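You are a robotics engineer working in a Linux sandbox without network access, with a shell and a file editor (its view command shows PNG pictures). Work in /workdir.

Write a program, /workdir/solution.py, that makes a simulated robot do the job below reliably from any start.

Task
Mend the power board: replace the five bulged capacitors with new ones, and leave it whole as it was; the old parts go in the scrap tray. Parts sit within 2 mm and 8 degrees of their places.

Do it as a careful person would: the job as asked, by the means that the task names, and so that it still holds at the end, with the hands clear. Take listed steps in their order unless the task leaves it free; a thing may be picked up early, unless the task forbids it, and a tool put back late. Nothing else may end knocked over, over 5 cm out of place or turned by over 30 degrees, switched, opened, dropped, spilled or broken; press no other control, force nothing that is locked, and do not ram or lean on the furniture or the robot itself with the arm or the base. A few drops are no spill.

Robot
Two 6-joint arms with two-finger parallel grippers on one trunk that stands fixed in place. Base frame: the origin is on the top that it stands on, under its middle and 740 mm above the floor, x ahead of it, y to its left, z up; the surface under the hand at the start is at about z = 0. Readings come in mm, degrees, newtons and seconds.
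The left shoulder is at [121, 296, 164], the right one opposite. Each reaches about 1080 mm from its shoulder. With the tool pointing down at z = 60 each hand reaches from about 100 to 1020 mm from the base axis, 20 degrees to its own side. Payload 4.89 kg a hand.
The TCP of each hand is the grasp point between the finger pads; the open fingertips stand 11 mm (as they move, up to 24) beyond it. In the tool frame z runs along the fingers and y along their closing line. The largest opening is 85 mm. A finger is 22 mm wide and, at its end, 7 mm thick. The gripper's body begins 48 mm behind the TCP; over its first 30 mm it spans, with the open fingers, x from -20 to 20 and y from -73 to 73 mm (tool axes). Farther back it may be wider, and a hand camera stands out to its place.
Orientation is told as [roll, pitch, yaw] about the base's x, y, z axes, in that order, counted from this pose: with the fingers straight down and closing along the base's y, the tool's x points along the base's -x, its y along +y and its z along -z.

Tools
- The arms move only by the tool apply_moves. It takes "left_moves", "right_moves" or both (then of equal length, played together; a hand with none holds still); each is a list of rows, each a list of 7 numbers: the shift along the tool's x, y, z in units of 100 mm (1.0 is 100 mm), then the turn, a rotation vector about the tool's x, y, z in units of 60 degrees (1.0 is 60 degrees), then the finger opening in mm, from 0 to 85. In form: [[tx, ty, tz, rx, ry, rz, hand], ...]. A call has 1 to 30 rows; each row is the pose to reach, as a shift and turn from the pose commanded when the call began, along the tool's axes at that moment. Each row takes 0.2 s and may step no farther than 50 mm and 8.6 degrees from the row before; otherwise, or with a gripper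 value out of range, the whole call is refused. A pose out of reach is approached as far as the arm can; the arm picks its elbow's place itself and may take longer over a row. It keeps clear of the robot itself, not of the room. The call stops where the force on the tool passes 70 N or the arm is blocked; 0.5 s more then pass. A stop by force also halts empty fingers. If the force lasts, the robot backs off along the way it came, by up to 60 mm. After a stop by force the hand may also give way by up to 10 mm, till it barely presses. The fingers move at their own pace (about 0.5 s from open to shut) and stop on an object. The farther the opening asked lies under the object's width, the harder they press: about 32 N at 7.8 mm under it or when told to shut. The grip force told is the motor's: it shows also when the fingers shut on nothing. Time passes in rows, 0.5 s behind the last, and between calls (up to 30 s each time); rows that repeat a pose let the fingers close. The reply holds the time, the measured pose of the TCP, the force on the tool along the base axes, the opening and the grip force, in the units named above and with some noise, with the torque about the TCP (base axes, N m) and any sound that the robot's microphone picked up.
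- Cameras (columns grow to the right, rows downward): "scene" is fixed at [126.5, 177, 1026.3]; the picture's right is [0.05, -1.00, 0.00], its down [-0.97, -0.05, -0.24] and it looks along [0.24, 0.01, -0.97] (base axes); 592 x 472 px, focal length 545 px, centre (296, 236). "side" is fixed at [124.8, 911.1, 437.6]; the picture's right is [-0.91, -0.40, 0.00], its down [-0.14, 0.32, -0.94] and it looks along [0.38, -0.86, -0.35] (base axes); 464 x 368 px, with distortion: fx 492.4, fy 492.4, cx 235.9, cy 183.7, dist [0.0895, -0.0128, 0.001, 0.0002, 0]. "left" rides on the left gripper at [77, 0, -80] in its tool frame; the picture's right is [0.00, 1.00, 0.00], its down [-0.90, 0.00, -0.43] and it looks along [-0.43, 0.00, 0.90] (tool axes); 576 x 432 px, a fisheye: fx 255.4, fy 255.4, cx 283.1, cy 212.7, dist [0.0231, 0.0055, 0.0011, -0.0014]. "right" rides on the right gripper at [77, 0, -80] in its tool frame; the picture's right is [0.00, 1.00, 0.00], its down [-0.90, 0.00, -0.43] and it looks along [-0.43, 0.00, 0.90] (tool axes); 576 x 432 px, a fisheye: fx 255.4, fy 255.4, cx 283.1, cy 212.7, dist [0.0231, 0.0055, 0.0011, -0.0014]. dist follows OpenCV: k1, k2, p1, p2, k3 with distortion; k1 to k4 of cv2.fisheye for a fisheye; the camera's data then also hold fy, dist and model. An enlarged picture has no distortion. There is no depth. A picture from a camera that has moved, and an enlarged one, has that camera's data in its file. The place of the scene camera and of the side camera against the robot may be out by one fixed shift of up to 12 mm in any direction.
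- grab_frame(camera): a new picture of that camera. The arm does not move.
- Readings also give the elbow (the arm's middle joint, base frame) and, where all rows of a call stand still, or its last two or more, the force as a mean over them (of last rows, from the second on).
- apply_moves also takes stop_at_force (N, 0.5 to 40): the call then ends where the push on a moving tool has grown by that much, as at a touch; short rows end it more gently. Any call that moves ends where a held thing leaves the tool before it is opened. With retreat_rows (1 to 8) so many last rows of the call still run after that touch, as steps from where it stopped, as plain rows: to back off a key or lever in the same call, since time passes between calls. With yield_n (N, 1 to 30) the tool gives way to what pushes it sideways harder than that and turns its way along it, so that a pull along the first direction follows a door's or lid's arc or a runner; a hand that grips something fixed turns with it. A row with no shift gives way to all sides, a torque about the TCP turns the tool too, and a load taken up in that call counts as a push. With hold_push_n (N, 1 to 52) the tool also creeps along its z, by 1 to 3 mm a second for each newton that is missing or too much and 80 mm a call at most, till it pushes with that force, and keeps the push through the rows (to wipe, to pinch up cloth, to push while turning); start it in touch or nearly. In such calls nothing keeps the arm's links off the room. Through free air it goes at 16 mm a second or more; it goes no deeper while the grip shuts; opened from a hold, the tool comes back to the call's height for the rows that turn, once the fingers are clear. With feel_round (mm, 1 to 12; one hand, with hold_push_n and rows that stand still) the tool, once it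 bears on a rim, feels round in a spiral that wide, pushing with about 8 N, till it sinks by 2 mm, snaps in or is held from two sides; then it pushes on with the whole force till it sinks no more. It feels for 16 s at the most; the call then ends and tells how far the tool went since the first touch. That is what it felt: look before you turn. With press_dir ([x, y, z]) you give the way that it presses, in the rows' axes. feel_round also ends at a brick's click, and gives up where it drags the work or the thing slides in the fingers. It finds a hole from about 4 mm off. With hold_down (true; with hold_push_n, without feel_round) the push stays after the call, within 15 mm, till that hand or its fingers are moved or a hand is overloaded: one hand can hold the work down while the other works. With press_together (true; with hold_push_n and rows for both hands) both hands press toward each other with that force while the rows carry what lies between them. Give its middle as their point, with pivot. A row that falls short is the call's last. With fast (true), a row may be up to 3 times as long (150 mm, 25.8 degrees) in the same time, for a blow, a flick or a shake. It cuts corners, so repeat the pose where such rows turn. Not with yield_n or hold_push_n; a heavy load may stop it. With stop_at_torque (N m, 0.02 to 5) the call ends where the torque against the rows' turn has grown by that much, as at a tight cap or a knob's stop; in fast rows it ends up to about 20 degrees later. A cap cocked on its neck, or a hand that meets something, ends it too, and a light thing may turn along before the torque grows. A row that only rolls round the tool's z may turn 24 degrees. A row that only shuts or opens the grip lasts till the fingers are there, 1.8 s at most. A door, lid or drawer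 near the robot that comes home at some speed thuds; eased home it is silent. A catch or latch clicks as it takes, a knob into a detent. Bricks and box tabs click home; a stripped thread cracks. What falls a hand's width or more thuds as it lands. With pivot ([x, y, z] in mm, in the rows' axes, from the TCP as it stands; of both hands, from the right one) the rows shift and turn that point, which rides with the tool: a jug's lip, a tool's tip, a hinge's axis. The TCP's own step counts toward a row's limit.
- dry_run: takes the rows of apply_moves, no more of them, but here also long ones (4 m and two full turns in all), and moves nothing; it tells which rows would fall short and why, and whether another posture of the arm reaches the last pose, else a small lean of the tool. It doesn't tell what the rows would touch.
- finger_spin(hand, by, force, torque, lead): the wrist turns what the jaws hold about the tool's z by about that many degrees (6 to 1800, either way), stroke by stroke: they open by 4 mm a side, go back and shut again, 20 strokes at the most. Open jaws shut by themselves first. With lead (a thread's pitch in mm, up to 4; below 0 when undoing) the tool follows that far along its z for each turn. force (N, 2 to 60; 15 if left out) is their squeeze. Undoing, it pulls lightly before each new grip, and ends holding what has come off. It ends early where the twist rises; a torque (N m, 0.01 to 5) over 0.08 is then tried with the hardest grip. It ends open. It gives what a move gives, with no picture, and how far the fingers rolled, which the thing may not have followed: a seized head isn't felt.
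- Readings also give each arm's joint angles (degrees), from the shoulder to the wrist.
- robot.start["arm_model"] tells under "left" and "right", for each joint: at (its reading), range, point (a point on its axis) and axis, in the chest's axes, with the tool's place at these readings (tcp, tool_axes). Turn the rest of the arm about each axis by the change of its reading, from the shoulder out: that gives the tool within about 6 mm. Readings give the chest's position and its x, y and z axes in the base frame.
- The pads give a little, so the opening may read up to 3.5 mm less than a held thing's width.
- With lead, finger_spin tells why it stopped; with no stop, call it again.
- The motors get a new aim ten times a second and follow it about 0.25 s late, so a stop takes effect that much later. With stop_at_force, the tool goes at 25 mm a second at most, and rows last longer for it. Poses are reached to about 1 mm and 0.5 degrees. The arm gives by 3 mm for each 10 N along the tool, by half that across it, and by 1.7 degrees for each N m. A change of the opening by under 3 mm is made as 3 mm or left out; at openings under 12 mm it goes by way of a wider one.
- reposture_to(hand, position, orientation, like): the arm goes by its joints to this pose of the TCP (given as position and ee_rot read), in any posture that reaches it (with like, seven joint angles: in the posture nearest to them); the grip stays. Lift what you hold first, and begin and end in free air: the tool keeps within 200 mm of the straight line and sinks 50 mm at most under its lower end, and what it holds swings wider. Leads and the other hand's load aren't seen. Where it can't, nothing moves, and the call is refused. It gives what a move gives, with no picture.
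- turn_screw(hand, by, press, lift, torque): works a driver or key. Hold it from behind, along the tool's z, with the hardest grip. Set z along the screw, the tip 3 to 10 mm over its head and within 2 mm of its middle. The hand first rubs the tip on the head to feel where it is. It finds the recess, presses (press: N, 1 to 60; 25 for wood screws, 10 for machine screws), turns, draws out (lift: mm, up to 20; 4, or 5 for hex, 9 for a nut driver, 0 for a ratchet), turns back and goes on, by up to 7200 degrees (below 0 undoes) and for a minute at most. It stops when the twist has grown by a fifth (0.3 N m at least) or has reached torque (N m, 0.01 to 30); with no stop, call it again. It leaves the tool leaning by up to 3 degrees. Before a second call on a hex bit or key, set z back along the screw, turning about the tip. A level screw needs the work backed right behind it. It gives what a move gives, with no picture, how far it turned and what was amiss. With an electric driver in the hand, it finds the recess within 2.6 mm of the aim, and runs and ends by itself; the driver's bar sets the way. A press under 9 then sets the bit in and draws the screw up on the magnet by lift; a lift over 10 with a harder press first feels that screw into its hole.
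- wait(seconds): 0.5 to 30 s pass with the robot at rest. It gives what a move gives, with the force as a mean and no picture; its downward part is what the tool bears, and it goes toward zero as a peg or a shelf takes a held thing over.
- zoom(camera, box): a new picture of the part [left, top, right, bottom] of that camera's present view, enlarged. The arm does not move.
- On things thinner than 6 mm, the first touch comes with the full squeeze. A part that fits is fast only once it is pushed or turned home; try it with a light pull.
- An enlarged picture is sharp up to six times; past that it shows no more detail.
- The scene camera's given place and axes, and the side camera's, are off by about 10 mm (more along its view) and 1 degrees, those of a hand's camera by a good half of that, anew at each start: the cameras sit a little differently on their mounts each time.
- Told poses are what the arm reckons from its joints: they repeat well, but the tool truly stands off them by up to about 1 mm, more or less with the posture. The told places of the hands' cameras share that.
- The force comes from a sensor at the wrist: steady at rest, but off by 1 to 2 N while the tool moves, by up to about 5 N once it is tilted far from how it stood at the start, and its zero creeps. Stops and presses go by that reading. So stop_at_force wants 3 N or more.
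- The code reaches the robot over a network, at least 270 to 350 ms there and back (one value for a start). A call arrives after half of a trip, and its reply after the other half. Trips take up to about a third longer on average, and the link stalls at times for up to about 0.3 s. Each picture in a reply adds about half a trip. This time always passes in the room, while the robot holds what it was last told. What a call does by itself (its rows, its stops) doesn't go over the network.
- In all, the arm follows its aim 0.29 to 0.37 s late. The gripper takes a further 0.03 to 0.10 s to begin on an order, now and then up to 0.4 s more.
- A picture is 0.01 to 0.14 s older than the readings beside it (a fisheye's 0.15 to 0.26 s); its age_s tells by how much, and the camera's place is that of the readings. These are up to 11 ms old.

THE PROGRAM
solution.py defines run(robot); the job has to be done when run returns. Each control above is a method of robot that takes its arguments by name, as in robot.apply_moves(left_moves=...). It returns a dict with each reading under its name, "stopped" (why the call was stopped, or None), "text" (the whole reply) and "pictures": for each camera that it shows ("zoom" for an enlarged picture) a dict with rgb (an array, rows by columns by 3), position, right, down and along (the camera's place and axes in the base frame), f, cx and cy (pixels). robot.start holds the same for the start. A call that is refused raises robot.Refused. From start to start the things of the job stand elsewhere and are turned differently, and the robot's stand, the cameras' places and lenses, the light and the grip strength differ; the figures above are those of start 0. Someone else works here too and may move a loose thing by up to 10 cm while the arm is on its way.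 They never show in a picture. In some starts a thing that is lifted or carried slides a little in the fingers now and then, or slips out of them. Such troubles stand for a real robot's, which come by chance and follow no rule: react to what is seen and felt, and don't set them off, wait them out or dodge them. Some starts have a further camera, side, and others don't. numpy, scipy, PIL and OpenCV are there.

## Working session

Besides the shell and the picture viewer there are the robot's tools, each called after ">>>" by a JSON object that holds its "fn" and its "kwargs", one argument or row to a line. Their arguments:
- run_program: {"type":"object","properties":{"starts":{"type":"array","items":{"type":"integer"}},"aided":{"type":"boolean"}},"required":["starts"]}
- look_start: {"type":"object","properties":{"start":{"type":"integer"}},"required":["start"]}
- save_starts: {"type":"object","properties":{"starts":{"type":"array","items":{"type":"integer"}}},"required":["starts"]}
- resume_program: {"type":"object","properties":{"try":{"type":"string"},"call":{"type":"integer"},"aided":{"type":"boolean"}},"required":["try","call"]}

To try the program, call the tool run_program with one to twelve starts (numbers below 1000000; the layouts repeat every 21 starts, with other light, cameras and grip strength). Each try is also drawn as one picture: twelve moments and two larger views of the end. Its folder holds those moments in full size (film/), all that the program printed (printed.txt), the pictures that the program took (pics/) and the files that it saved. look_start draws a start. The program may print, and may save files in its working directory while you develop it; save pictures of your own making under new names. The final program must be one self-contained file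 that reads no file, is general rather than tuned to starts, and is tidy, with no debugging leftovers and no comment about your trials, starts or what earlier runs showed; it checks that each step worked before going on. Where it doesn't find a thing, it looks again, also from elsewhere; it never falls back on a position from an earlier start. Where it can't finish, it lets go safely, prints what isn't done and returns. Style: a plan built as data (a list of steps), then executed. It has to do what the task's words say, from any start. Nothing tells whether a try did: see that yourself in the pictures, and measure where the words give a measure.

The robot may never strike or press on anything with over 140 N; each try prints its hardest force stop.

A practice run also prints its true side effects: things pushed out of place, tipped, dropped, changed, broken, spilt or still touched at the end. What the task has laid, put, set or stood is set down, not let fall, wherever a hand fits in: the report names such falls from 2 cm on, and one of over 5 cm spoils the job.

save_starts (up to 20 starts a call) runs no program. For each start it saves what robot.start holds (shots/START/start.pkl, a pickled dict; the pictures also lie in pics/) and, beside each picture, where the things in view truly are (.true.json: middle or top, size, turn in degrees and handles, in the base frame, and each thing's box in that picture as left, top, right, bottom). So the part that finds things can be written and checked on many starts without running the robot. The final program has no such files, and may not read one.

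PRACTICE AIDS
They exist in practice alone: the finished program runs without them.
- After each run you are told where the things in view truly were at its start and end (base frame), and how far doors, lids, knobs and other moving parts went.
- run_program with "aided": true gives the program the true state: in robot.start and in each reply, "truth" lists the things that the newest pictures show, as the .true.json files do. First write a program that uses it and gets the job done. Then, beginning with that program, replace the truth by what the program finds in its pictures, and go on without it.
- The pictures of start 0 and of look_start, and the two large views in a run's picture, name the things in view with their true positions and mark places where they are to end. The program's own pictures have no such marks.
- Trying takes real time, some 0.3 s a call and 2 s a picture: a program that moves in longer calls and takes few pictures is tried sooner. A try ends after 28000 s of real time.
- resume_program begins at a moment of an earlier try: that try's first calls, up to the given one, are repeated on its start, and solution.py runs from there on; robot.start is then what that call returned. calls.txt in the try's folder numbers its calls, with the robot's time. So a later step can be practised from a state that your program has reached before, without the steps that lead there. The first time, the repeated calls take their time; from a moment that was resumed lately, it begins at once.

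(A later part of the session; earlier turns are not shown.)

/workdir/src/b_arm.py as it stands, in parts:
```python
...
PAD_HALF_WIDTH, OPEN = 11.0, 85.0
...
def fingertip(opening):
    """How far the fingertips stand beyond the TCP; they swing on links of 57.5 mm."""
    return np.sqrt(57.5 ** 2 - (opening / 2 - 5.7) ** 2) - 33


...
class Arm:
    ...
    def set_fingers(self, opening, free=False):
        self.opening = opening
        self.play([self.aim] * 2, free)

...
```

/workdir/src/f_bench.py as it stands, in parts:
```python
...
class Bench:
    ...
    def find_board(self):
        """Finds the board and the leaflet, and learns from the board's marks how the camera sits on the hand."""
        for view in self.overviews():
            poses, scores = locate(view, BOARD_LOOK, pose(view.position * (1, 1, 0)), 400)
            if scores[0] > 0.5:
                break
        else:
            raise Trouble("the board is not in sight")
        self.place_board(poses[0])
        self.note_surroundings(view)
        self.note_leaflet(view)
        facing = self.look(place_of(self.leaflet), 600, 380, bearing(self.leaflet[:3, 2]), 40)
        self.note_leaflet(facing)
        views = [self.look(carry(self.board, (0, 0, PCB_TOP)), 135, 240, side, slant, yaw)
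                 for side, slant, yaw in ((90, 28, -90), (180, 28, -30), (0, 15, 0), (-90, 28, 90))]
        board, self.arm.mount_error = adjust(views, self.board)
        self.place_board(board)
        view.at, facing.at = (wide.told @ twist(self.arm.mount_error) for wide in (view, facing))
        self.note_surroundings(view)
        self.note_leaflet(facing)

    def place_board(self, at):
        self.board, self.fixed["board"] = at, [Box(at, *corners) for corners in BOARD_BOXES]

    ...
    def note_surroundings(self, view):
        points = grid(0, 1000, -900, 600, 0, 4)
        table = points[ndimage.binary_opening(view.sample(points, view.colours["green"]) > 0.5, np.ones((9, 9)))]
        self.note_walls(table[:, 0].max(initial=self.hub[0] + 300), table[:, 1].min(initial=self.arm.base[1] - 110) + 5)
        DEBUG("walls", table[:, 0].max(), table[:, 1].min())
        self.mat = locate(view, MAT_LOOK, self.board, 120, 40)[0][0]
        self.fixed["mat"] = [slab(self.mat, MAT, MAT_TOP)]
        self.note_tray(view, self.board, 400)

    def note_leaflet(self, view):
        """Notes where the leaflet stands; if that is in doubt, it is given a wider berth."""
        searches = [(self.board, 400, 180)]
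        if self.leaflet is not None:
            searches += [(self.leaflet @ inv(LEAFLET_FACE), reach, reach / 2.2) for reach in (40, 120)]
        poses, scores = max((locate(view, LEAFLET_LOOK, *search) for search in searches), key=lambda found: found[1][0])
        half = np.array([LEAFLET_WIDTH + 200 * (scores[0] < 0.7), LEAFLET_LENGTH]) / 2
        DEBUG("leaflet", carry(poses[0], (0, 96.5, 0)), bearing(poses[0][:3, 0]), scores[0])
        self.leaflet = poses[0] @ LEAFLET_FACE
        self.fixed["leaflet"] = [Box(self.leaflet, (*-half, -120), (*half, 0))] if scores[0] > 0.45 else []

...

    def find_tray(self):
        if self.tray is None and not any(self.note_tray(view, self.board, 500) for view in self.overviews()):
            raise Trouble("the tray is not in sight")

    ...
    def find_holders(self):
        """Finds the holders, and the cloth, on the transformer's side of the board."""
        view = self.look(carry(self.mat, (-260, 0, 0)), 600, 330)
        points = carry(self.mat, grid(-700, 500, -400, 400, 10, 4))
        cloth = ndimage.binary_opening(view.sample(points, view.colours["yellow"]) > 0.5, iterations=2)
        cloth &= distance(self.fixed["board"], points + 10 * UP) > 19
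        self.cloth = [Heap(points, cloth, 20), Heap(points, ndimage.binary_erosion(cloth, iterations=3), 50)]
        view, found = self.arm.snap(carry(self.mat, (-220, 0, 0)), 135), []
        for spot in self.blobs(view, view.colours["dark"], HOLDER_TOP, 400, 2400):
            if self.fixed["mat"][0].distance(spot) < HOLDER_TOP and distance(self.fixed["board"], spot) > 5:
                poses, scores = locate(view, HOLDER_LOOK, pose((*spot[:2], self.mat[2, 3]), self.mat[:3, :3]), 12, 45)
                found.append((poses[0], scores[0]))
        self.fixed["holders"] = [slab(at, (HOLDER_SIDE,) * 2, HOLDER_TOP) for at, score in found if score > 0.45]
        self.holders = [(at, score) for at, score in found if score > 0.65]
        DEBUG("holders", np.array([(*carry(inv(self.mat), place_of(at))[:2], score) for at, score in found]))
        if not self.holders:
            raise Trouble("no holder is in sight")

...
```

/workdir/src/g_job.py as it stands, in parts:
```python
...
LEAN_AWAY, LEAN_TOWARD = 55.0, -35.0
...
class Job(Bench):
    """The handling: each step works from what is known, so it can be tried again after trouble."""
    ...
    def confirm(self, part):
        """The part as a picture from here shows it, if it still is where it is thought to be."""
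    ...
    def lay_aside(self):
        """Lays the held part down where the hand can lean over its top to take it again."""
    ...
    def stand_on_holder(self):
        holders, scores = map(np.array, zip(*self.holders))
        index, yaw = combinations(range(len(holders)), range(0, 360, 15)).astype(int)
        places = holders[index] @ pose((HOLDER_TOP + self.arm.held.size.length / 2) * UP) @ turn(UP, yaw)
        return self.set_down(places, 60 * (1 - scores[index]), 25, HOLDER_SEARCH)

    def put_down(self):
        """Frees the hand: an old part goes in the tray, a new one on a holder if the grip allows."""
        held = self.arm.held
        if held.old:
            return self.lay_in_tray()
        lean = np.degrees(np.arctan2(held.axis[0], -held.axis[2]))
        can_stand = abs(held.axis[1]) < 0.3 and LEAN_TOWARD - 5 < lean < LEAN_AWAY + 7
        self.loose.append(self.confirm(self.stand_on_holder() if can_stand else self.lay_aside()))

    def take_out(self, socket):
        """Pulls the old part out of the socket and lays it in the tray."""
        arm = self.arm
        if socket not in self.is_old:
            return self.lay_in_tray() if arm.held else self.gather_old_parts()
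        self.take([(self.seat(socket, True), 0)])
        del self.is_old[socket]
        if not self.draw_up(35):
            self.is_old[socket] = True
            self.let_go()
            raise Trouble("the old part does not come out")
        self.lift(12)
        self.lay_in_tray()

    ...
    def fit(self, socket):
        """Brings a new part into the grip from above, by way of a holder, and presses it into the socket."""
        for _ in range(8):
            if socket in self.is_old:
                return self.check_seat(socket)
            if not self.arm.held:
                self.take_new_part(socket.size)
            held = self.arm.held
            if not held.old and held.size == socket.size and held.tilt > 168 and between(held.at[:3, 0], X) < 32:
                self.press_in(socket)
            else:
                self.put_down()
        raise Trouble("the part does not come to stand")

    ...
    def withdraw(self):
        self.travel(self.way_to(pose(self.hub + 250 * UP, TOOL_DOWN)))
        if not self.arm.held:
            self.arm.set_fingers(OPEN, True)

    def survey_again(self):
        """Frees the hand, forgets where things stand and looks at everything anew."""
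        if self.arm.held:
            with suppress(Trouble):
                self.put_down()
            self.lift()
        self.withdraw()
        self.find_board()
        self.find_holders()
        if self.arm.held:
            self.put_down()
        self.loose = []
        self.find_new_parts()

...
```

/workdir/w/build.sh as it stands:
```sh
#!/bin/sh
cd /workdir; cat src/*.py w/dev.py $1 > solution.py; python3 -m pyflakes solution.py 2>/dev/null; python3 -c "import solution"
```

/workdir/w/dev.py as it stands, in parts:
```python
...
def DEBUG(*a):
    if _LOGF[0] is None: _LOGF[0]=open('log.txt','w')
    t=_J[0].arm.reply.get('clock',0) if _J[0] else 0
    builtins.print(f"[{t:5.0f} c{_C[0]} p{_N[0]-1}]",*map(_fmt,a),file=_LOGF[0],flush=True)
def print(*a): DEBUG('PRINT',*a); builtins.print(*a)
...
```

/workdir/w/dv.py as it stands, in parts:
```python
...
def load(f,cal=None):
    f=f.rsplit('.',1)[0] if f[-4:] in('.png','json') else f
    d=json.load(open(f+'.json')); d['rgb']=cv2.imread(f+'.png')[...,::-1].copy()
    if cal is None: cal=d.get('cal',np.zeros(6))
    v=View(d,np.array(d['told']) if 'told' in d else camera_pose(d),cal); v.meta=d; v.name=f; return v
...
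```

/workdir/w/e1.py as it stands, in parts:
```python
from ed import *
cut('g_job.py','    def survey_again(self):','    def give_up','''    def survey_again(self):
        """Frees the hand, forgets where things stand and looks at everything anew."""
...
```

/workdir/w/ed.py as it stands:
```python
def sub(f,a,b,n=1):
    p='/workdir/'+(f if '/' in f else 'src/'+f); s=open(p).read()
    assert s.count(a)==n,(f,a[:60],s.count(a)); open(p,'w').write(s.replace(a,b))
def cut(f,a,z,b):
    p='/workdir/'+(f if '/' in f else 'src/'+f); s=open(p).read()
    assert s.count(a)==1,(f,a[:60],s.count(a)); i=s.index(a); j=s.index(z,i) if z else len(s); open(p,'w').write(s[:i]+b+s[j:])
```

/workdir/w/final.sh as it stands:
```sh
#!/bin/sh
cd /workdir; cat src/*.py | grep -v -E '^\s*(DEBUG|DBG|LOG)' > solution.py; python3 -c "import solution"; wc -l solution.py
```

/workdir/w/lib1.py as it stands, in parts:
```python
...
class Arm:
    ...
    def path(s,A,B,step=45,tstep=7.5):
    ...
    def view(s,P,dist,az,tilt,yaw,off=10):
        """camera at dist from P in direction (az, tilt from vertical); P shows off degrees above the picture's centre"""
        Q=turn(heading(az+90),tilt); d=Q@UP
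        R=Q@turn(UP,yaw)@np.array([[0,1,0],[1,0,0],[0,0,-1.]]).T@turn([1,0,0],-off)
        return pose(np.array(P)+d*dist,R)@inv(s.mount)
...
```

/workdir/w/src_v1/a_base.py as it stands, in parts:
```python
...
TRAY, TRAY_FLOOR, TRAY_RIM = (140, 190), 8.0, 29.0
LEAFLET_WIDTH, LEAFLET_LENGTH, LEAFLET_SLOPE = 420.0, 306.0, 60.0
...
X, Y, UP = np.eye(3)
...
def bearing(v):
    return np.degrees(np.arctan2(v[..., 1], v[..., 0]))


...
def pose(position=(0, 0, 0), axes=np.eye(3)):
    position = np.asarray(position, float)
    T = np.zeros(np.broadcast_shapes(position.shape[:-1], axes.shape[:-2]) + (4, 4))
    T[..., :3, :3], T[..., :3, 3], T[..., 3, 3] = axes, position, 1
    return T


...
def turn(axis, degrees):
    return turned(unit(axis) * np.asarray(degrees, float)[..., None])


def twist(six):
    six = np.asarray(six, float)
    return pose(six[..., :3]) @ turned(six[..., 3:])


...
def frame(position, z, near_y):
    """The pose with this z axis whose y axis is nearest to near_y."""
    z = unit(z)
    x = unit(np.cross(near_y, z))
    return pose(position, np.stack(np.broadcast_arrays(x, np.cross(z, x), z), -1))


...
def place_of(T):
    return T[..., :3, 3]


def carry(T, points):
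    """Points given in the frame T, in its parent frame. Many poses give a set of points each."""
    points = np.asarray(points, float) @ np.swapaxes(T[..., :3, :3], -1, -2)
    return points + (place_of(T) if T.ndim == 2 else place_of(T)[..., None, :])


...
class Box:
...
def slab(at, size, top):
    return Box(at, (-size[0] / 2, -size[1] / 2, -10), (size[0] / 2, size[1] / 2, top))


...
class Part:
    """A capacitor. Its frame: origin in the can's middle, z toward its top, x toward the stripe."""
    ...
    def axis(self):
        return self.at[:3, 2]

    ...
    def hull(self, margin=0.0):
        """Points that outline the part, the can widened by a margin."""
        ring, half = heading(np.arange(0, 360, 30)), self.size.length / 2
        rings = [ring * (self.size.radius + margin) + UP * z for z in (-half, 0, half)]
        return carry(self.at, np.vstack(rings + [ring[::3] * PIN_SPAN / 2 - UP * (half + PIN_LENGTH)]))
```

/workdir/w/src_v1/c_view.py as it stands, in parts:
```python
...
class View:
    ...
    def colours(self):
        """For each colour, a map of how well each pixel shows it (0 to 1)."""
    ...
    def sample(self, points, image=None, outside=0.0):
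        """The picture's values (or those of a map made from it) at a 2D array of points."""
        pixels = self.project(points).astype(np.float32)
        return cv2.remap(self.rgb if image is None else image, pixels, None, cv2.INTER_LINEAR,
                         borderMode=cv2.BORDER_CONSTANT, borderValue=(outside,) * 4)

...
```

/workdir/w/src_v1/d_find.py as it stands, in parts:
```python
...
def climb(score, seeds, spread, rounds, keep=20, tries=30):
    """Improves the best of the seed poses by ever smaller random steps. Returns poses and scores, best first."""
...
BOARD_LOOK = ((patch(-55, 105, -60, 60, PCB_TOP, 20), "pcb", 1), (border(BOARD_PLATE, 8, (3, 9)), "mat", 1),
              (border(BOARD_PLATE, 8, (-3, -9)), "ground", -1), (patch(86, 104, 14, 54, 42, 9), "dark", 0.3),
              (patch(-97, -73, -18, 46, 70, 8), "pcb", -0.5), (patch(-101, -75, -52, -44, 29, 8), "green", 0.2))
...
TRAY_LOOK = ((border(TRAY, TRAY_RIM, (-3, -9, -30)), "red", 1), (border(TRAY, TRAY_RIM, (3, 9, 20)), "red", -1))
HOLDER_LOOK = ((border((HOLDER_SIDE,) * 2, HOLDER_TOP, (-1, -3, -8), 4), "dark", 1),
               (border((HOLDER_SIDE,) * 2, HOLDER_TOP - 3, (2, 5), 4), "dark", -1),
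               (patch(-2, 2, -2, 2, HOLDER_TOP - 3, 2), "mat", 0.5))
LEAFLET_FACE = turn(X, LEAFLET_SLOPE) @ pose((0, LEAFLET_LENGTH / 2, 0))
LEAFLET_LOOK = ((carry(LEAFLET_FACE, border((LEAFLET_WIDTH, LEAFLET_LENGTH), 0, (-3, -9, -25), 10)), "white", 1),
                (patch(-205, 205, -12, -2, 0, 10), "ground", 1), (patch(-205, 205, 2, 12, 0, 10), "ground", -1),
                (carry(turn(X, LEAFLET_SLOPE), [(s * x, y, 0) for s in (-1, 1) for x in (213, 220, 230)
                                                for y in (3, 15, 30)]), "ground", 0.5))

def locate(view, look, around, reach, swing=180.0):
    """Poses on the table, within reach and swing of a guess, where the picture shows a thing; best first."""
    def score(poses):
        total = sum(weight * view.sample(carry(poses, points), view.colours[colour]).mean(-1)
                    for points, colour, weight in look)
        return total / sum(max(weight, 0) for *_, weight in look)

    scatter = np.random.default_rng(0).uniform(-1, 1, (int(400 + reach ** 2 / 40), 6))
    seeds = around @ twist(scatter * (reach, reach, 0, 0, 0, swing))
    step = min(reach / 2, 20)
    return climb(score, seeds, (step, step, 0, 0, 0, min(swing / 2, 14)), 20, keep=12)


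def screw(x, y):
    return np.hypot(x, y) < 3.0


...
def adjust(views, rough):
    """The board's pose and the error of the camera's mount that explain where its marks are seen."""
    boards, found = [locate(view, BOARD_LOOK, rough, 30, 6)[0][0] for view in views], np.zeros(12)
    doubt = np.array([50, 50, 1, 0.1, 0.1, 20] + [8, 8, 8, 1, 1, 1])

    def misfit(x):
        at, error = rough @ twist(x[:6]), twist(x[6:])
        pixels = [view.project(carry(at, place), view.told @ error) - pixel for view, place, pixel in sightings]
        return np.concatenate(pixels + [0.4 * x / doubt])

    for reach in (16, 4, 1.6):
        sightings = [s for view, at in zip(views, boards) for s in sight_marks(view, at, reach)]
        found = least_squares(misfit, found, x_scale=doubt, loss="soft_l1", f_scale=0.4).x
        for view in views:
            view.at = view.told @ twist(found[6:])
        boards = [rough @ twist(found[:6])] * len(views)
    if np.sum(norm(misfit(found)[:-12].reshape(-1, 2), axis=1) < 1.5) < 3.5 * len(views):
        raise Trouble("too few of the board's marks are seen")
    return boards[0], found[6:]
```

```bash
cd /workdir && grep -n "locate(" src/*.py && python3 - <<'E'
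import sys; sys.path.insert(0,'w')
from ed import *
cut('d_find.py','def locate(view','def screw','''def best_of(sightings):
    return max(sightings, key=lambda sighting: sighting[1])


def locate(view, look, around, reach, swing=None):
    """The pose on the table, within reach and swing of a guess, where the picture best shows a thing, and its score.

    Without a swing the thing may be turned any way."""
    def score(poses):
        total = sum(weight * view.sample(carry(poses, points), view.colours[colour]).mean(-1)
                    for points, colour, weight in look)
        return total / sum(max(weight, 0) for *_, weight in look)

    if swing is None:
        return best_of(locate(view, look, around @ turn(UP, yaw), reach, 30) for yaw in range(0, 360, 60))
    scatter = np.random.default_rng(0).uniform(-1, 1, (int(400 + reach ** 2 / 40), 6))
    seeds = around @ twist(scatter * (reach, reach, 0, 0, 0, swing))
    step = min(reach / 2, 20)
    poses, scores = climb(score, seeds, (step, step, 0, 0, 0, min(swing / 2, 14)), 20, keep=12)
    return poses[0], scores[0]


''')
sub('d_find.py','rough, 30, 6)[0][0] for','rough, 30, 6)[0] for')
sub('f_bench.py','''            poses, scores = locate(view, BOARD_LOOK, pose(view.position * (1, 1, 0)), 400)
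            if scores[0] > 0.5:''','''            board, score = locate(view, BOARD_LOOK, pose(view.position * (1, 1, 0)), 400)
            if score > 0.5:''')
sub('f_bench.py','self.place_board(poses[0])','self.place_board(board)')
sub('f_bench.py','self.board, 120, 40)[0][0]','self.board, 120, 40)[0]')
cut('f_bench.py','        searches = [(self.board, 400, 180)]','    def find_tray','''        searches = [(self.board, 400)] + ([] if self.leaflet is None else [(self.leaflet @ inv(LEAFLET_FACE), 40, 18)])
        at, score = best_of(locate(view, LEAFLET_LOOK, *search) for search in searches)
        half = np.array([LEAFLET_WIDTH + 200 * (score < 0.7), LEAFLET_LENGTH]) / 2
        DEBUG("leaflet", carry(at, (0, 96.5, 0)), bearing(at[:3, 0]), score)
        self.leaflet = at @ LEAFLET_FACE
        self.fixed["leaflet"] = [Box(self.leaflet, (*-half, -120), (*half, 0))] if score > 0.45 else []

    def note_tray(self, view, around, reach):
        at, score = locate(view, TRAY_LOOK, around, reach)
        if score > 0.6:
            self.tray, (x, y) = at, np.array(TRAY) / 2 - 2
            self.fixed["tray"] = [slab(self.tray, TRAY, TRAY_FLOOR)] + [
                slab(self.tray @ pose(side * middle), size, TRAY_RIM)
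                for side in (-1, 1) for middle, size in ((x * X, (4, TRAY[1])), (y * Y, (TRAY[0], 4)))]
        return score > 0.6

''')
sub('f_bench.py','''                poses, scores = locate(view, HOLDER_LOOK, pose((*spot[:2], self.mat[2, 3]), self.mat[:3, :3]), 12, 45)
                found.append((poses[0], scores[0]))
''','''                found.append(locate(view, HOLDER_LOOK, pose((*spot[:2], self.mat[2, 3]), self.mat[:3, :3]), 12, 45))
''')
E
sh w/build.sh; awk 'length>120 && !/DEBUG|LOG/ {print FILENAME": "FNR}' src/*.py; cat w/fake.py | head -60
```

```text
src/d_find.py:46:def locate(view, look, around, reach, swing=180.0):
src/d_find.py:115:    boards, found = [locate(view, BOARD_LOOK, rough, 30, 6)[0][0] for view in views], np.zeros(12)
src/f_bench.py:101:            poses, scores = locate(view, BOARD_LOOK, pose(view.position * (1, 1, 0)), 400)
src/f_bench.py:132:        self.mat = locate(view, MAT_LOOK, self.board, 120, 40)[0][0]
src/f_bench.py:141:        poses, scores = max((locate(view, LEAFLET_LOOK, *search) for search in searches), key=lambda found: found[1][0])
src/f_bench.py:148:        poses, scores = locate(view, TRAY_LOOK, around, reach)
src/f_bench.py:186:                poses, scores = locate(view, HOLDER_LOOK, pose((*spot[:2], self.mat[2, 3]), self.mat[:3, :3]), 12, 45)
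import pickle, sys, numpy as np, os, time
sys.path.insert(0,'/workdir'); sys.path.insert(0,'/workdir/w')
from lay import things
import solution as S
class Fake:
    class Refused(Exception): pass
    def __init__(s,i):
        s.start=pickle.load(open(f'/workdir/shots/{i}/start.pkl','rb')); s.start['truth']=things(i); s.r=dict(s.start); s.rows=0
        s.T={h:S.Arm(s,h).at for h in('left','right')}
    def apply_moves(s,**k):
        for h in s.T:
            if h+'_moves' in k:
                rows=np.array(k[h+'_moves']); assert len(rows)<=30; s.rows+=len(rows)+4
                P=S.twist(np.vstack([np.zeros(6),rows[:,:6]])*[100,100,100,60,60,60]); d=S.untwist(S.inv(P[:-1])@P[1:])
                assert S.norm(d[:,:3],axis=1).max()<=50 and S.norm(d[:,3:],axis=1).max()<=8.6
                s.T[h]=s.T[h]@P[-1]; s.r=dict(s.r); s.r[h+'_position']=s.T[h][:3,3]; s.r[h+'_ee_rot']=S.Rotation.from_matrix(s.T[h][:3,:3]@S.TOOL_DOWN).as_euler('xyz',degrees=True)
        return s.r
    def zoom(s,camera,box): return {'pictures':{'zoom':s.start['pictures'][camera]}}
    def grab_frame(s,camera): return s.start
if __name__=='__main__':
    S.dump=lambda *a,**k:None
    for i in map(int,sys.argv[1:]):
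        f=Fake(i); t=time.time(); S.run(f); print(i,f.rows*.2,time.time()-t)
```

```bash
cd /workdir && python3 - <<'E'
import sys; sys.path.insert(0,'w')
from ed import *
sub('g_job.py','''        if not self.arm.held:
            self.arm.set_fingers(OPEN, True)
''','')
sub('g_job.py','''        self.withdraw()
        self.find_board()
''','''        self.find_board()
''')
E
sh w/build.sh; ls runs/*/bench.json | tail -3
cat > w/t_lay.py <<'E'
import sys,json,pickle,glob,importlib,numpy as np
sys.path.insert(0,'/workdir'); sys.path.insert(0,'/workdir/w')
S=importlib.import_module(sys.argv[1])
if hasattr(S,'DEBUG'): S.DEBUG=lambda *a:None
class R:
    start=pickle.load(open('/workdir/shots/0/start.pkl','rb'))
    class Refused(Exception): pass
class Done(Exception): pass
b=json.load(open(sorted(glob.glob('/workdir/runs/*/bench.json'))[-1]))
j=S.Job(R); j.place_board(np.array(b['board'])); j.mat=np.array(b['mat']); j.fixed['mat']=[S.slab(j.mat,S.MAT,S.MAT_TOP)]
j.holders=[(np.array(h),.9) for h in b['holders']]; j.fixed['holders']=[S.slab(h,(38,38),11) for h,_ in j.holders]
j.arm.allows=lambda p:True
def tr(way): raise Done(way[-1])
j.travel=tr
j.arm.aim=j.arm.at=S.pose(S.place_of(j.holders[0][0])+60*S.UP,S.TOOL_DOWN)
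for size in (S.SMALL,S.LARGE):
  for deep in (4,12,20):
    row=[]
    for lean in (-150,-110,-70,-45,-38,0,58,65,80,110,150,180):
        tip=S.fingertip(2*size.radius); a=np.radians(lean)
        j.arm.held=S.Part(size,False,S.frame((0,0,tip-deep),(np.sin(a),0,-np.cos(a)),S.Y)); j.arm.grip_width=2*size.radius
        try: j.put_down()
        except Done as d: row.append('%5.1f'%(S.carry(d.args[0],j.arm.held.hull())[:,2].min()-22))
        except S.Trouble as t: row.append(' none')
    print(size.name,deep,*row)
E
python3 w/t_lay.py final_v1; echo; python3 w/t_lay.py solution
```

```text
runs/031_start41/bench.json
runs/031_start46/bench.json
runs/031_start47/bench.json
small 4   4.9   0.8   0.8   0.8   6.2   6.2   6.2   0.8   4.8   0.8   0.8   4.9
small 12   0.8  none  none  none  none   6.2  none  none  none  none  none   0.8
small 20  none  none  none  none  none  none  none  none  none  none  none  none
large 4   4.8   4.8   4.8   4.8   6.2   6.2   6.2   4.8   4.8   4.8   4.9   4.9
large 12   4.8   0.8   0.8   0.8   6.2   6.2   6.2   0.8   0.8   0.8   0.8   4.9
large 20   0.8  none  none  none   6.2   6.2   6.2  none  none  none  none   0.8

small 4   4.9   0.8   0.8   0.9   6.2   6.2   6.2   0.8   4.8   0.8   0.8   4.9
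small 12   1.1   5.4   5.4   6.6  none   6.2  none   5.9   4.2   5.4   4.9   0.8
small 20   7.7  12.9  12.9  12.2  none  none  none  13.1  12.0  12.9   9.5   4.2
large 4   4.8   4.8   4.8   4.8   6.2   6.2   6.2   4.8   4.8   4.8   4.9   4.9
large 12   4.8   1.4   1.4   2.6   6.2   6.2   6.2   1.8   0.8   1.4   0.8   4.9
large 20   2.0   8.9   8.9   8.2   6.2   6.2   6.2   9.1   8.0   8.9   5.1   0.8
```

```bash
cd /workdir && python3 - <<'E'
import sys; sys.path.insert(0,'w')
from ed import *
cut('g_job.py','        lean = np.degrees(np.arctan2(held.axis[0]','    def take_out','''        lean, part = np.degrees(np.arctan2(held.axis[0], -held.axis[2])), None
        if abs(held.axis[1]) < 0.3 and LEAN_TOWARD - 5 < lean < LEAN_AWAY + 7:
            with suppress(OutOfReach):
                part = self.stand_on_holder()
        self.loose.append(self.confirm(part or self.lay_aside()))

''')
E
sh w/build.sh; python3 w/t_lay.py solution
```

```text
small 4   4.9   0.8   0.8   0.9   6.2   6.2   6.2   0.8   4.8   0.8   0.8   4.9
small 12   1.1   5.4   5.4   6.6   6.4   6.2   6.3   5.9   4.2   5.4   4.9   0.8
small 20   7.7  12.9  12.9  12.2  11.3   4.2  13.1  13.1  12.0  12.9   9.5   4.2
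large 4   4.8   4.8   4.8   4.8   6.2   6.2   6.2   4.8   4.8   4.8   4.9   4.9
large 12   4.8   1.4   1.4   2.6   6.2   6.2   6.2   1.8   0.8   1.4   0.8   4.9
large 20   2.0   8.9   8.9   8.2   6.2   6.2   6.2   9.1   8.0   8.9   5.1   0.8
```

>>> {"fn": "run_program", "kwargs": {
  "starts": [118,120,121,125,109],
  "aided": true
}}

```text
start 118: the program ran to its end; ended at 842 s after 432 calls; force stops 0; side effects: none; picture: runs/037_start118/film.png
truly, at the start (base frame, mm): new capacitor middle [355.0, 211.0, 28.0], turned 0.0 degrees; new capacitor middle [191.0, 278.0, 19.0], turned -61.0 degrees; new capacitor middle [359.0, 393.0, 11.0], turned -177.0 degrees; new capacitor middle [206.0, 381.0, 11.0], turned -6.0 degrees; new capacitor middle [301.0, 311.0, 20.0], turned 90.0 degrees; bulged capacitor middle [332.0, 58.0, 35.0], turned -90.0 degrees; bulged capacitor middle [272.0, 58.0, 35.0], turned -90.0 degrees; bulged capacitor middle [340.0, -2.0, 30.0], turned -90.0 degrees; bulged capacitor middle [292.0, -2.0, 30.0], turned -90.0 degrees; bulged capacitor middle [262.0, -48.0, 30.0], turned -90.0 degrees; scrap top [300.0, -186.0, 8.0], turned -90.0 degrees; recap leaflet middle [562.0, 106.0, 133.0], turned -91.0 degrees; power board middle [300.0, 36.0, 37.0], turned -90.0 degrees; recap kit mat middle [300.0, 36.0, 6.0], turned -90.0 degrees; scrap tray middle [300.0, -186.0, 17.0], turned -90.0 degrees; microfibre cloth middle [285.0, 512.0, 15.0], its own corners [[369.0, 480.0, 9.0], [307.0, 535.0, 1.0], [165.0, 560.0, 1.0], [307.0, 409.0, 1.0]], 26% lying open
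truly, at the end (base frame, mm): new capacitor middle [333.0, 59.0, 35.0], turned -90.0 degrees; new capacitor middle [273.0, 59.0, 35.0], turned -90.0 degrees; new capacitor middle [293.0, -1.0, 30.0], turned -90.0 degrees; new capacitor middle [263.0, -47.0, 30.0], turned -90.0 degrees; new capacitor middle [341.0, -1.0, 30.0], turned -90.0 degrees; bulged capacitor middle [279.0, -183.0, 23.0], turned 30.0 degrees; bulged capacitor middle [335.0, -195.0, 23.0], turned -90.0 degrees; bulged capacitor middle [323.0, -148.0, 19.0], turned -120.0 degrees; bulged capacitor middle [255.0, -228.0, 19.0], turned -60.0 degrees; bulged capacitor middle [240.0, -148.0, 19.0], turned -120.0 degrees; scrap top [301.0, -185.0, 8.0], turned -90.0 degrees; power board middle [301.0, 37.0, 37.0], turned -90.0 degrees; recap kit mat middle [301.0, 37.0, 6.0], turned -90.0 degrees; recap leaflet middle [562.0, 106.0, 133.0], turned -91.0 degrees; scrap tray middle [301.0, -185.0, 17.0], turned -90.0 degrees
All five capacitors are replaced.
END clock 841.7 cpu 87 calls 432 pics 97

start 120: the program ran to its end; ended at 1097 s after 523 calls; force stops 0; side effects: none; picture: runs/037_start120/film.png
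truly, at the start (base frame, mm): new capacitor middle [462.0, 146.0, 22.0], turned -5.0 degrees; new capacitor middle [355.0, 388.0, 19.0], turned -175.0 degrees; new capacitor middle [421.0, 357.0, 15.0], turned 70.0 degrees; new capacitor middle [190.0, 433.0, 11.0], turned -7.0 degrees; new capacitor middle [285.0, 320.0, 22.0], turned 180.0 degrees; bulged capacitor middle [332.0, 108.0, 35.0], turned -90.0 degrees; bulged capacitor middle [272.0, 108.0, 35.0], turned -90.0 degrees; bulged capacitor middle [340.0, 48.0, 30.0], turned -90.0 degrees; bulged capacitor middle [292.0, 48.0, 30.0], turned -90.0 degrees; bulged capacitor middle [262.0, 2.0, 30.0], turned -90.0 degrees; scrap top [300.0, -136.0, 8.0], turned -90.0 degrees; recap leaflet middle [576.0, 97.0, 133.0], turned -89.0 degrees; power board middle [300.0, 86.0, 37.0], turned -90.0 degrees; recap kit mat middle [300.0, 86.0, 6.0], turned -90.0 degrees; microfibre cloth middle [285.0, 562.0, 15.0], its own corners [[369.0, 530.0, 9.0], [307.0, 585.0, 1.0], [165.0, 610.0, 1.0], [307.0, 459.0, 1.0]], 26% lying open; scrap tray middle [300.0, -136.0, 17.0], turned -90.0 degrees
truly, at the end (base frame, mm): new capacitor middle [273.0, 110.0, 35.0], turned -90.0 degrees; new capacitor middle [333.0, 110.0, 35.0], turned -90.0 degrees; new capacitor middle [293.0, 49.0, 30.0], turned -90.0 degrees; new capacitor middle [263.0, 3.0, 30.0], turned -90.0 degrees; new capacitor middle [341.0, 49.0, 30.0], turned -90.0 degrees; bulged capacitor middle [349.0, -102.0, 23.0], turned 0.0 degrees; bulged capacitor middle [288.0, -121.0, 23.0], turned 60.0 degrees; bulged capacitor middle [338.0, -150.0, 19.0], turned 30.0 degrees; bulged capacitor middle [254.0, -177.0, 19.0], turned -60.0 degrees; bulged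 capacitor middle [241.0, -91.0, 19.0], turned -120.0 degrees; scrap top [301.0, -135.0, 8.0], turned -90.0 degrees; power board middle [301.0, 87.0, 37.0], turned -90.0 degrees; recap kit mat middle [301.0, 87.0, 6.0], turned -90.0 degrees; recap leaflet middle [576.0, 97.0, 133.0], turned -89.0 degrees; scrap tray middle [301.0, -135.0, 17.0], turned -90.0 degrees
fit a new C3: the part slipped out of the fingers
fit a new C4: a part is not where it was
All five capacitors are replaced.
END clock 1097.1 cpu 108 calls 523 pics 116

start 121: the program ran to its end; ended at 956 s after 484 calls; force stops 0; side effects: none; picture: runs/037_start121/film.png
truly, at the start (base frame, mm): new capacitor middle [415.0, 119.0, 26.0], turned -177.0 degrees; new capacitor middle [426.0, 192.0, 19.0], turned 173.0 degrees; new capacitor middle [247.0, 108.0, 15.0], turned -95.0 degrees; new capacitor middle [257.0, 138.0, 18.0], turned -122.0 degrees; new capacitor middle [296.0, 105.0, 15.0], turned 15.0 degrees; bulged capacitor middle [382.0, -92.0, 35.0], turned -90.0 degrees; bulged capacitor middle [322.0, -92.0, 35.0], turned -90.0 degrees; bulged capacitor middle [390.0, -152.0, 30.0], turned -90.0 degrees; bulged capacitor middle [342.0, -152.0, 30.0], turned -90.0 degrees; bulged capacitor middle [312.0, -198.0, 30.0], turned -90.0 degrees; scrap top [350.0, -336.0, 8.0], turned -90.0 degrees; recap leaflet middle [620.0, -19.0, 133.0], turned -89.0 degrees; microfibre cloth middle [335.0, 362.0, 15.0], its own corners [[419.0, 330.0, 9.0], [357.0, 385.0, 1.0], [215.0, 410.0, 1.0], [356.0, 259.0, 1.0]], 26% lying open; scrap tray middle [350.0, -336.0, 17.0], turned -90.0 degrees; power board middle [350.0, -114.0, 37.0], turned -90.0 degrees
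truly, at the end (base frame, mm): new capacitor middle [383.0, -91.0, 35.0], turned -90.0 degrees; new capacitor middle [323.0, -91.0, 35.0], turned -90.0 degrees; new capacitor middle [392.0, -151.0, 30.0], turned -90.0 degrees; new capacitor middle [344.0, -151.0, 30.0], turned -90.0 degrees; new capacitor middle [314.0, -197.0, 30.0], turned -90.0 degrees; bulged capacitor middle [353.0, -347.0, 23.0], turned 31.0 degrees; bulged capacitor middle [402.0, -344.0, 23.0], turned -180.0 degrees; bulged capacitor middle [372.0, -299.0, 19.0], turned 60.0 degrees; bulged capacitor middle [311.0, -373.0, 19.0], turned -107.0 degrees; bulged capacitor middle [292.0, -319.0, 19.0], turned -150.0 degrees; scrap top [351.0, -335.0, 8.0], turned -90.0 degrees; power board middle [351.0, -113.0, 37.0], turned -90.0 degrees; recap kit mat middle [351.0, -113.0, 6.0], turned -90.0 degrees; recap leaflet middle [620.0, -19.0, 133.0], turned -89.0 degrees; microfibre cloth middle [335.0, 362.0, 15.0], its own corners [[419.0, 330.0, 9.0], [357.0, 385.0, 1.0], [215.0, 410.0, 1.0], [356.0, 259.0, 1.0]], 26% lying open
fit a new C5: the part slipped out of the fingers
fit a new C5: the part slipped out of the fingers
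All five capacitors are replaced.
END clock 956.1 cpu 109 calls 484 pics 113

start 125: the program ran to its end; ended at 1014 s after 492 calls; force stops 0; side effects: none; picture: runs/037_start125/film.png
truly, at the start (base frame, mm): new capacitor middle [463.0, 261.0, 19.0], turned 87.0 degrees; new capacitor middle [440.0, 384.0, 19.0], turned 77.0 degrees; new capacitor middle [251.0, 273.0, 15.0], turned 142.0 degrees; new capacitor middle [251.0, 384.0, 15.0], turned -117.0 degrees; new capacitor middle [289.0, 447.0, 11.0], turned 89.0 degrees; bulged capacitor middle [382.0, 108.0, 35.0], turned -90.0 degrees; bulged capacitor middle [322.0, 108.0, 35.0], turned -90.0 degrees; bulged capacitor middle [390.0, 48.0, 30.0], turned -90.0 degrees; bulged capacitor middle [342.0, 48.0, 30.0], turned -90.0 degrees; bulged capacitor middle [312.0, 2.0, 30.0], turned -90.0 degrees; scrap top [350.0, -136.0, 8.0], turned -90.0 degrees; recap leaflet middle [615.0, 105.0, 133.0], turned -89.0 degrees; power board middle [350.0, 86.0, 37.0], turned -90.0 degrees; recap kit mat middle [350.0, 86.0, 6.0], turned -90.0 degrees; scrap tray middle [350.0, -136.0, 17.0], turned -90.0 degrees; microfibre cloth middle [335.0, 562.0, 15.0], its own corners [[419.0, 530.0, 9.0], [357.0, 585.0, 1.0], [215.0, 610.0, 1.0], [357.0, 459.0, 1.0]], 26% lying open
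truly, at the end (base frame, mm): new capacitor middle [323.0, 109.0, 35.0], turned -90.0 degrees; new capacitor middle [383.0, 109.0, 35.0], turned -90.0 degrees; new capacitor middle [391.0, 49.0, 30.0], turned -90.0 degrees; new capacitor middle [343.0, 49.0, 30.0], turned -90.0 degrees; new capacitor middle [313.0, 3.0, 30.0], turned -90.0 degrees; bulged capacitor middle [328.0, -127.0, 23.0], turned -120.0 degrees; bulged capacitor middle [403.0, -150.0, 23.0], turned 30.0 degrees; bulged capacitor middle [369.0, -98.0, 19.0], turned -120.0 degrees; bulged capacitor middle [300.0, -173.0, 19.0], turned -59.0 degrees; bulged capacitor middle [288.0, -99.0, 19.0], turned -120.0 degrees; scrap top [351.0, -135.0, 8.0], turned -90.0 degrees; power board middle [351.0, 87.0, 37.0], turned -90.0 degrees; recap kit mat middle [351.0, 87.0, 6.0], turned -90.0 degrees; scrap tray middle [351.0, -135.0, 17.0], turned -90.0 degrees; recap leaflet middle [615.0, 105.0, 133.0], turned -89.0 degrees
fit a new C1: a part is not where it was
fit a new C4: the part slipped out of the fingers
All five capacitors are replaced.
END clock 1014.1 cpu 97 calls 492 pics 110

start 109: the program ran to its end; ended at 1016 s after 495 calls; force stops 0; side effects: none; picture: runs/037_start109/film.png
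truly, at the start (base frame, mm): new capacitor middle [399.0, 15.0, 19.0], turned -175.0 degrees; new capacitor middle [151.0, 240.0, 23.0], turned 171.0 degrees; new capacitor middle [341.0, 298.0, 15.0], turned 122.0 degrees; new capacitor middle [298.0, 382.0, 15.0], turned 125.0 degrees; new capacitor middle [279.0, 442.0, 11.0], turned -35.0 degrees; bulged capacitor middle [332.0, 108.0, 35.0], turned -90.0 degrees; bulged capacitor middle [272.0, 108.0, 35.0], turned -90.0 degrees; bulged capacitor middle [340.0, 48.0, 30.0], turned -90.0 degrees; bulged capacitor middle [292.0, 48.0, 30.0], turned -90.0 degrees; bulged capacitor middle [262.0, 2.0, 30.0], turned -90.0 degrees; scrap top [300.0, -136.0, 8.0], turned -90.0 degrees; recap leaflet middle [563.0, 54.0, 133.0], turned -91.0 degrees; microfibre cloth middle [285.0, 562.0, 15.0], its own corners [[369.0, 530.0, 9.0], [307.0, 585.0, 1.0], [165.0, 610.0, 1.0], [306.0, 459.0, 1.0]], 26% lying open; power board middle [300.0, 86.0, 37.0], turned -90.0 degrees; recap kit mat middle [300.0, 86.0, 6.0], turned -90.0 degrees; scrap tray middle [300.0, -136.0, 17.0], turned -90.0 degrees
truly, at the end (base frame, mm): new capacitor middle [273.0, 110.0, 35.0], turned -90.0 degrees; new capacitor middle [333.0, 110.0, 35.0], turned -90.0 degrees; new capacitor middle [341.0, 49.0, 30.0], turned -90.0 degrees; new capacitor middle [263.0, 3.0, 30.0], turned -90.0 degrees; new capacitor middle [293.0, 49.0, 30.0], turned -90.0 degrees; bulged capacitor middle [301.0, -172.0, 23.0], turned -59.0 degrees; bulged capacitor middle [324.0, -110.0, 23.0], turned 30.0 degrees; bulged capacitor middle [350.0, -163.0, 19.0], turned 30.0 degrees; bulged capacitor middle [259.0, -165.0, 19.0], turned -60.0 degrees; bulged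 capacitor middle [239.0, -108.0, 19.0], turned -120.0 degrees; scrap top [301.0, -135.0, 8.0], turned -90.0 degrees; power board middle [301.0, 87.0, 37.0], turned -90.0 degrees; recap kit mat middle [301.0, 87.0, 6.0], turned -90.0 degrees; recap leaflet middle [563.0, 54.0, 133.0], turned -91.0 degrees; scrap tray middle [301.0, -135.0, 17.0], turned -90.0 degrees
fit a new C5: the part slipped out of the fingers
fit a new C5: the part slipped out of the fingers
All five capacitors are replaced.
END clock 1015.5 cpu 115 calls 495 pics 112
```

```bash
cd /workdir && for s in 120 121 125 109; do echo "== $s"; grep -B7 -A4 "slipped" runs/037_start$s/log.txt | grep -v -e "confirm" -e STEP -e spots -e "draw " -e PRINT | sed 's/ \+/ /g; s/opening//' | cut -c1-175; done
```

```text
== 120
[ 641 c300 p67] down [ 0.4 -0.11 -0.65] [-0.1, -1.0, -0.4]
[ 644 c304 p68] take <new small [241. 336.1 25.9] tilt 0.1 hd 120 sc 0.98> cost 2.14  34.00 slant 0.11 lean 0.00 roll -0.00 refused 0
[ 657 c308 p69] grip 21.60 22.00 32.30 [0.6, -0.5, -0.9]
[ 669 c312 p69] stopped: the held thing left the tool; the commanded pose is now the measured o
[ 687 c324 p73] found <new small [341. 74.6 28.8] tilt 90.1 hd 90 sc 0.77> [(0.77, 's')]
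[ 687 c325 p73] take <new small [341. 74.6 29.4] tilt 90.1 hd 90 sc 0.77> cost -43.37  34.00 slant 0.10 lean 90.00 roll -0.00 refused 0
== 121
[ 724 c358 p77] take <new small [262.2 54.1 14.5] tilt 90.2 hd -150 sc 0.99> cost 41.36  34.00 slant 35.19 lean 55.00 roll -0.00 refused 0
[ 734 c362 p78] grip 21.80 22.00 27.20 [0.8, 0.2, 0.1]
[ 738 c365 p78] set_down <new small [325. 60.8 26.4] tilt 0.0 hd 70 sc 0.93> cost 19.03 body 19.51 fingers 4.67 slant 55.20
[ 738 c366 p78] stopped: the held thing left the tool; the commanded pose is now the measured o
[ 763 c379 p82] found [] []
[ 780 c391 p86] found <new small [326.6 60.9 26.6] tilt 0.3 hd -134 sc 0.96> [(0.96, 's')]
[ 780 c392 p86] take <new small [326.6 60.9 26.6] tilt 0.3 hd -134 sc 0.96> cost 7.72  34.00 slant 0.30 lean 0.00 roll -0.00 refused 0
[ 794 c396 p87] grip 22.10 22.00 26.50 [1.3, 0.2, 1.3]
[ 799 c399 p87] stopped: the held thing left the tool; the commanded pose is now the measured o
[ 799 c399 p87] heard: thud
[ 808 c402 p88] walls 732.00 -728.00
[ 808 c402 p88] leaflet [619.44 -19.16 0.31] -89.23 0.72
[ 818 c405 p89] leaflet [619.9 -20.93 0.31] -89.00 0.92
[ 838 c417 p93] adjust [ 350.85 -114.22 0.75 -0.03 -0.01 -90.16] [ 1.67 5.39 -8.34 -0. 0.19 0.2 ] [7, 6, 9, 10]
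== 125
[ 738 c360 p81] take <new small [354.7 334.7 25.3] tilt 0.4 hd 76 sc 1.00> cost 7.09  34.00 slant 0.36 lean 0.00 roll -0.00 refused 0
[ 755 c365 p82] grip 21.60 22.00 21.90 [-0.9, -0.6, 0.4]
[ 760 c368 p82] stopped: the held thing left the tool; the commanded pose is now the measured o
[ 760 c368 p82] heard: thud
[ 780 c380 p86] found <new small [370.8 269.7 17.7] tilt 75.4 hd 0 sc 1.02> [(1.02, 's')]
[ 780 c381 p86] take <new small [370.8 269.7 17.9] tilt 75.4 hd 0 sc 1.02> cost 36.71  34.00 slant 30.41 lean 45.00 roll -0.00 refused 0
== 109
[ 731 c347 p75] take <new small [300.1 385. 16. ] tilt 90.7 hd 98 sc 0.95> cost 57.08  34.00 slant 0.68 lean 90.00 roll -0.00 refused 0
[ 741 c351 p76] grip 21.60 22.00 43.60 [0.7, 0.4, 1.0]
[ 746 c354 p76] set_down <new small [414.2 235.5 15.6] tilt 90.1 hd 120 sc 0.92> cost 4.21 body 19.37 fingers 4.78 slant 0.00
[ 746 c355 p76] stopped: the held thing left the tool; the commanded pose is now the measured o
[ 770 c368 p80] found <new small [355.3 311.2 20.2] tilt 64.4 hd 102 sc 1.01> [(1.01, 's')]
[ 770 c369 p80] take <new small [355.3 311.2 21.1] tilt 64.4 hd 102 sc 1.01> cost 32.25  34.00 slant 9.35 lean 55.00 roll 0.00 refused 0
--
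[ 793 c380 p82] down [-0.65 0.21 -0.89] [0.2, -1.7, 4.8]
[ 797 c384 p83] take <new small [241.6 337.3 25.6] tilt 0.3 hd 95 sc 0.97> cost 6.59  34.00 slant 0.28 lean 0.00 roll 0.00 refused 0
[ 813 c389 p84] grip 21.60 22.00 43.90 [1.0, 0.6, 1.5]
[ 818 c392 p84] stopped: the held thing left the tool; the commanded pose is now the measured o
[ 828 c395 p85] walls 688.00 -528.00
[ 828 c395 p85] leaflet [565.2 52.32 0.31] -91.69 0.82
[ 837 c398 p86] leaflet [565.55 54.32 0.32] -91.62 0.93
[ 857 c410 p90] adjust [302.19 87.22 0.12 0.16 0.1 -89.97] [-6.7 -1.04 -9.39 0.06 -0.19 -0.55] [7, 6, 9, 10]
```

```bash
cd /workdir && sh w/final.sh && cp solution.py w/final_v2.py && awk 'length>120' solution.py | wc -l; python3 -m pyflakes solution.py 2>&1 | head; grep -n -i "DEBUG\|DBG\|LOG\b\|truth\|open(" solution.py | head; diff w/final_v1.py solution.py | grep '^>' | cut -c1-130
```

```text
1650 solution.py
0
python3.13: No module named pyflakes
530:        return np.log(blurred(self.rgb, 0.9) + np.float32(20))
> FREE_STEP, LADEN_STEP = 45.0, 12.0      # per row; a part is carried slowly, so that it would not roll far if it fell
>     def line(self, start, end, step=FREE_STEP):
>         start, step = self.aim, LADEN_STEP if self.held else FREE_STEP
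>                 legs = [self.line(a, b, step) for a, b in zip(stops, stops[1:]) if not np.allclose(a, b, atol=1e-3)]
> def best_of(sightings):
>     return max(sightings, key=lambda sighting: sighting[1])
> 
> 
> def locate(view, look, around, reach, swing=None):
>     """The pose on the table, within reach and swing of a guess, where the picture best shows a thing, and its score.
> 
>     Without a swing the thing may be turned any way."""
>     if swing is None:
>         return best_of(locate(view, look, around @ turn(UP, yaw), reach, 30) for yaw in range(0, 360, 60))
>     poses, scores = climb(score, seeds, (step, step, 0, 0, 0, min(swing / 2, 14)), 20, keep=12)
>     return poses[0], scores[0]
>     boards, found = [locate(view, BOARD_LOOK, rough, 30, 6)[0] for view in views], np.zeros(12)
>         if arm.play(way + way[-1:]) or norm(place_of(arm.at - way[-1])) > 8:
>             board, score = locate(view, BOARD_LOOK, pose(view.position * (1, 1, 0)), 400)
>             if score > 0.5:
>         self.place_board(board)
>         self.note_leaflet(view)
>         self.note_leaflet(facing)
>         self.note_leaflet(facing)
>         self.mat = locate(view, MAT_LOOK, self.board, 120, 40)[0]
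>     def note_leaflet(self, view):
>         searches = [(self.board, 400)] + ([] if self.leaflet is None else [(self.leaflet @ inv(LEAFLET_FACE), 40, 18)])
>         at, score = best_of(locate(view, LEAFLET_LOOK, *search) for search in searches)
>         half = np.array([LEAFLET_WIDTH + 200 * (score < 0.7), LEAFLET_LENGTH]) / 2
>         self.leaflet = at @ LEAFLET_FACE
>         self.fixed["leaflet"] = [Box(self.leaflet, (*-half, -120), (*half, 0))] if score > 0.45 else []
>         at, score = locate(view, TRAY_LOOK, around, reach)
>         if score > 0.6:
>             self.tray, (x, y) = at, np.array(TRAY) / 2 - 2
>         return score > 0.6
>                 found.append(locate(view, HOLDER_LOOK, pose((*spot[:2], self.mat[2, 3]), self.mat[:3, :3]), 12, 45))
>         """Poses of the held part over the spots, as low as the level jaws allow, and how far off flat each is."""
>         held, pads = self.arm.held, finger_balls(self.arm.grip_width)[:, :3]
>         can, tips = (carry(turns @ inv(held.at), points)[..., 2].min(1) for points in (held.hull(), pads))
>         lowest = np.minimum(can, tips - 1.2)[:, None]
>         lean, part = np.degrees(np.arctan2(held.axis[0], -held.axis[2])), None
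>         if abs(held.axis[1]) < 0.3 and LEAN_TOWARD - 5 < lean < LEAN_AWAY + 7:
>             with suppress(OutOfReach):
>                 part = self.stand_on_holder()
>         self.loose.append(self.confirm(part or self.lay_aside()))
```

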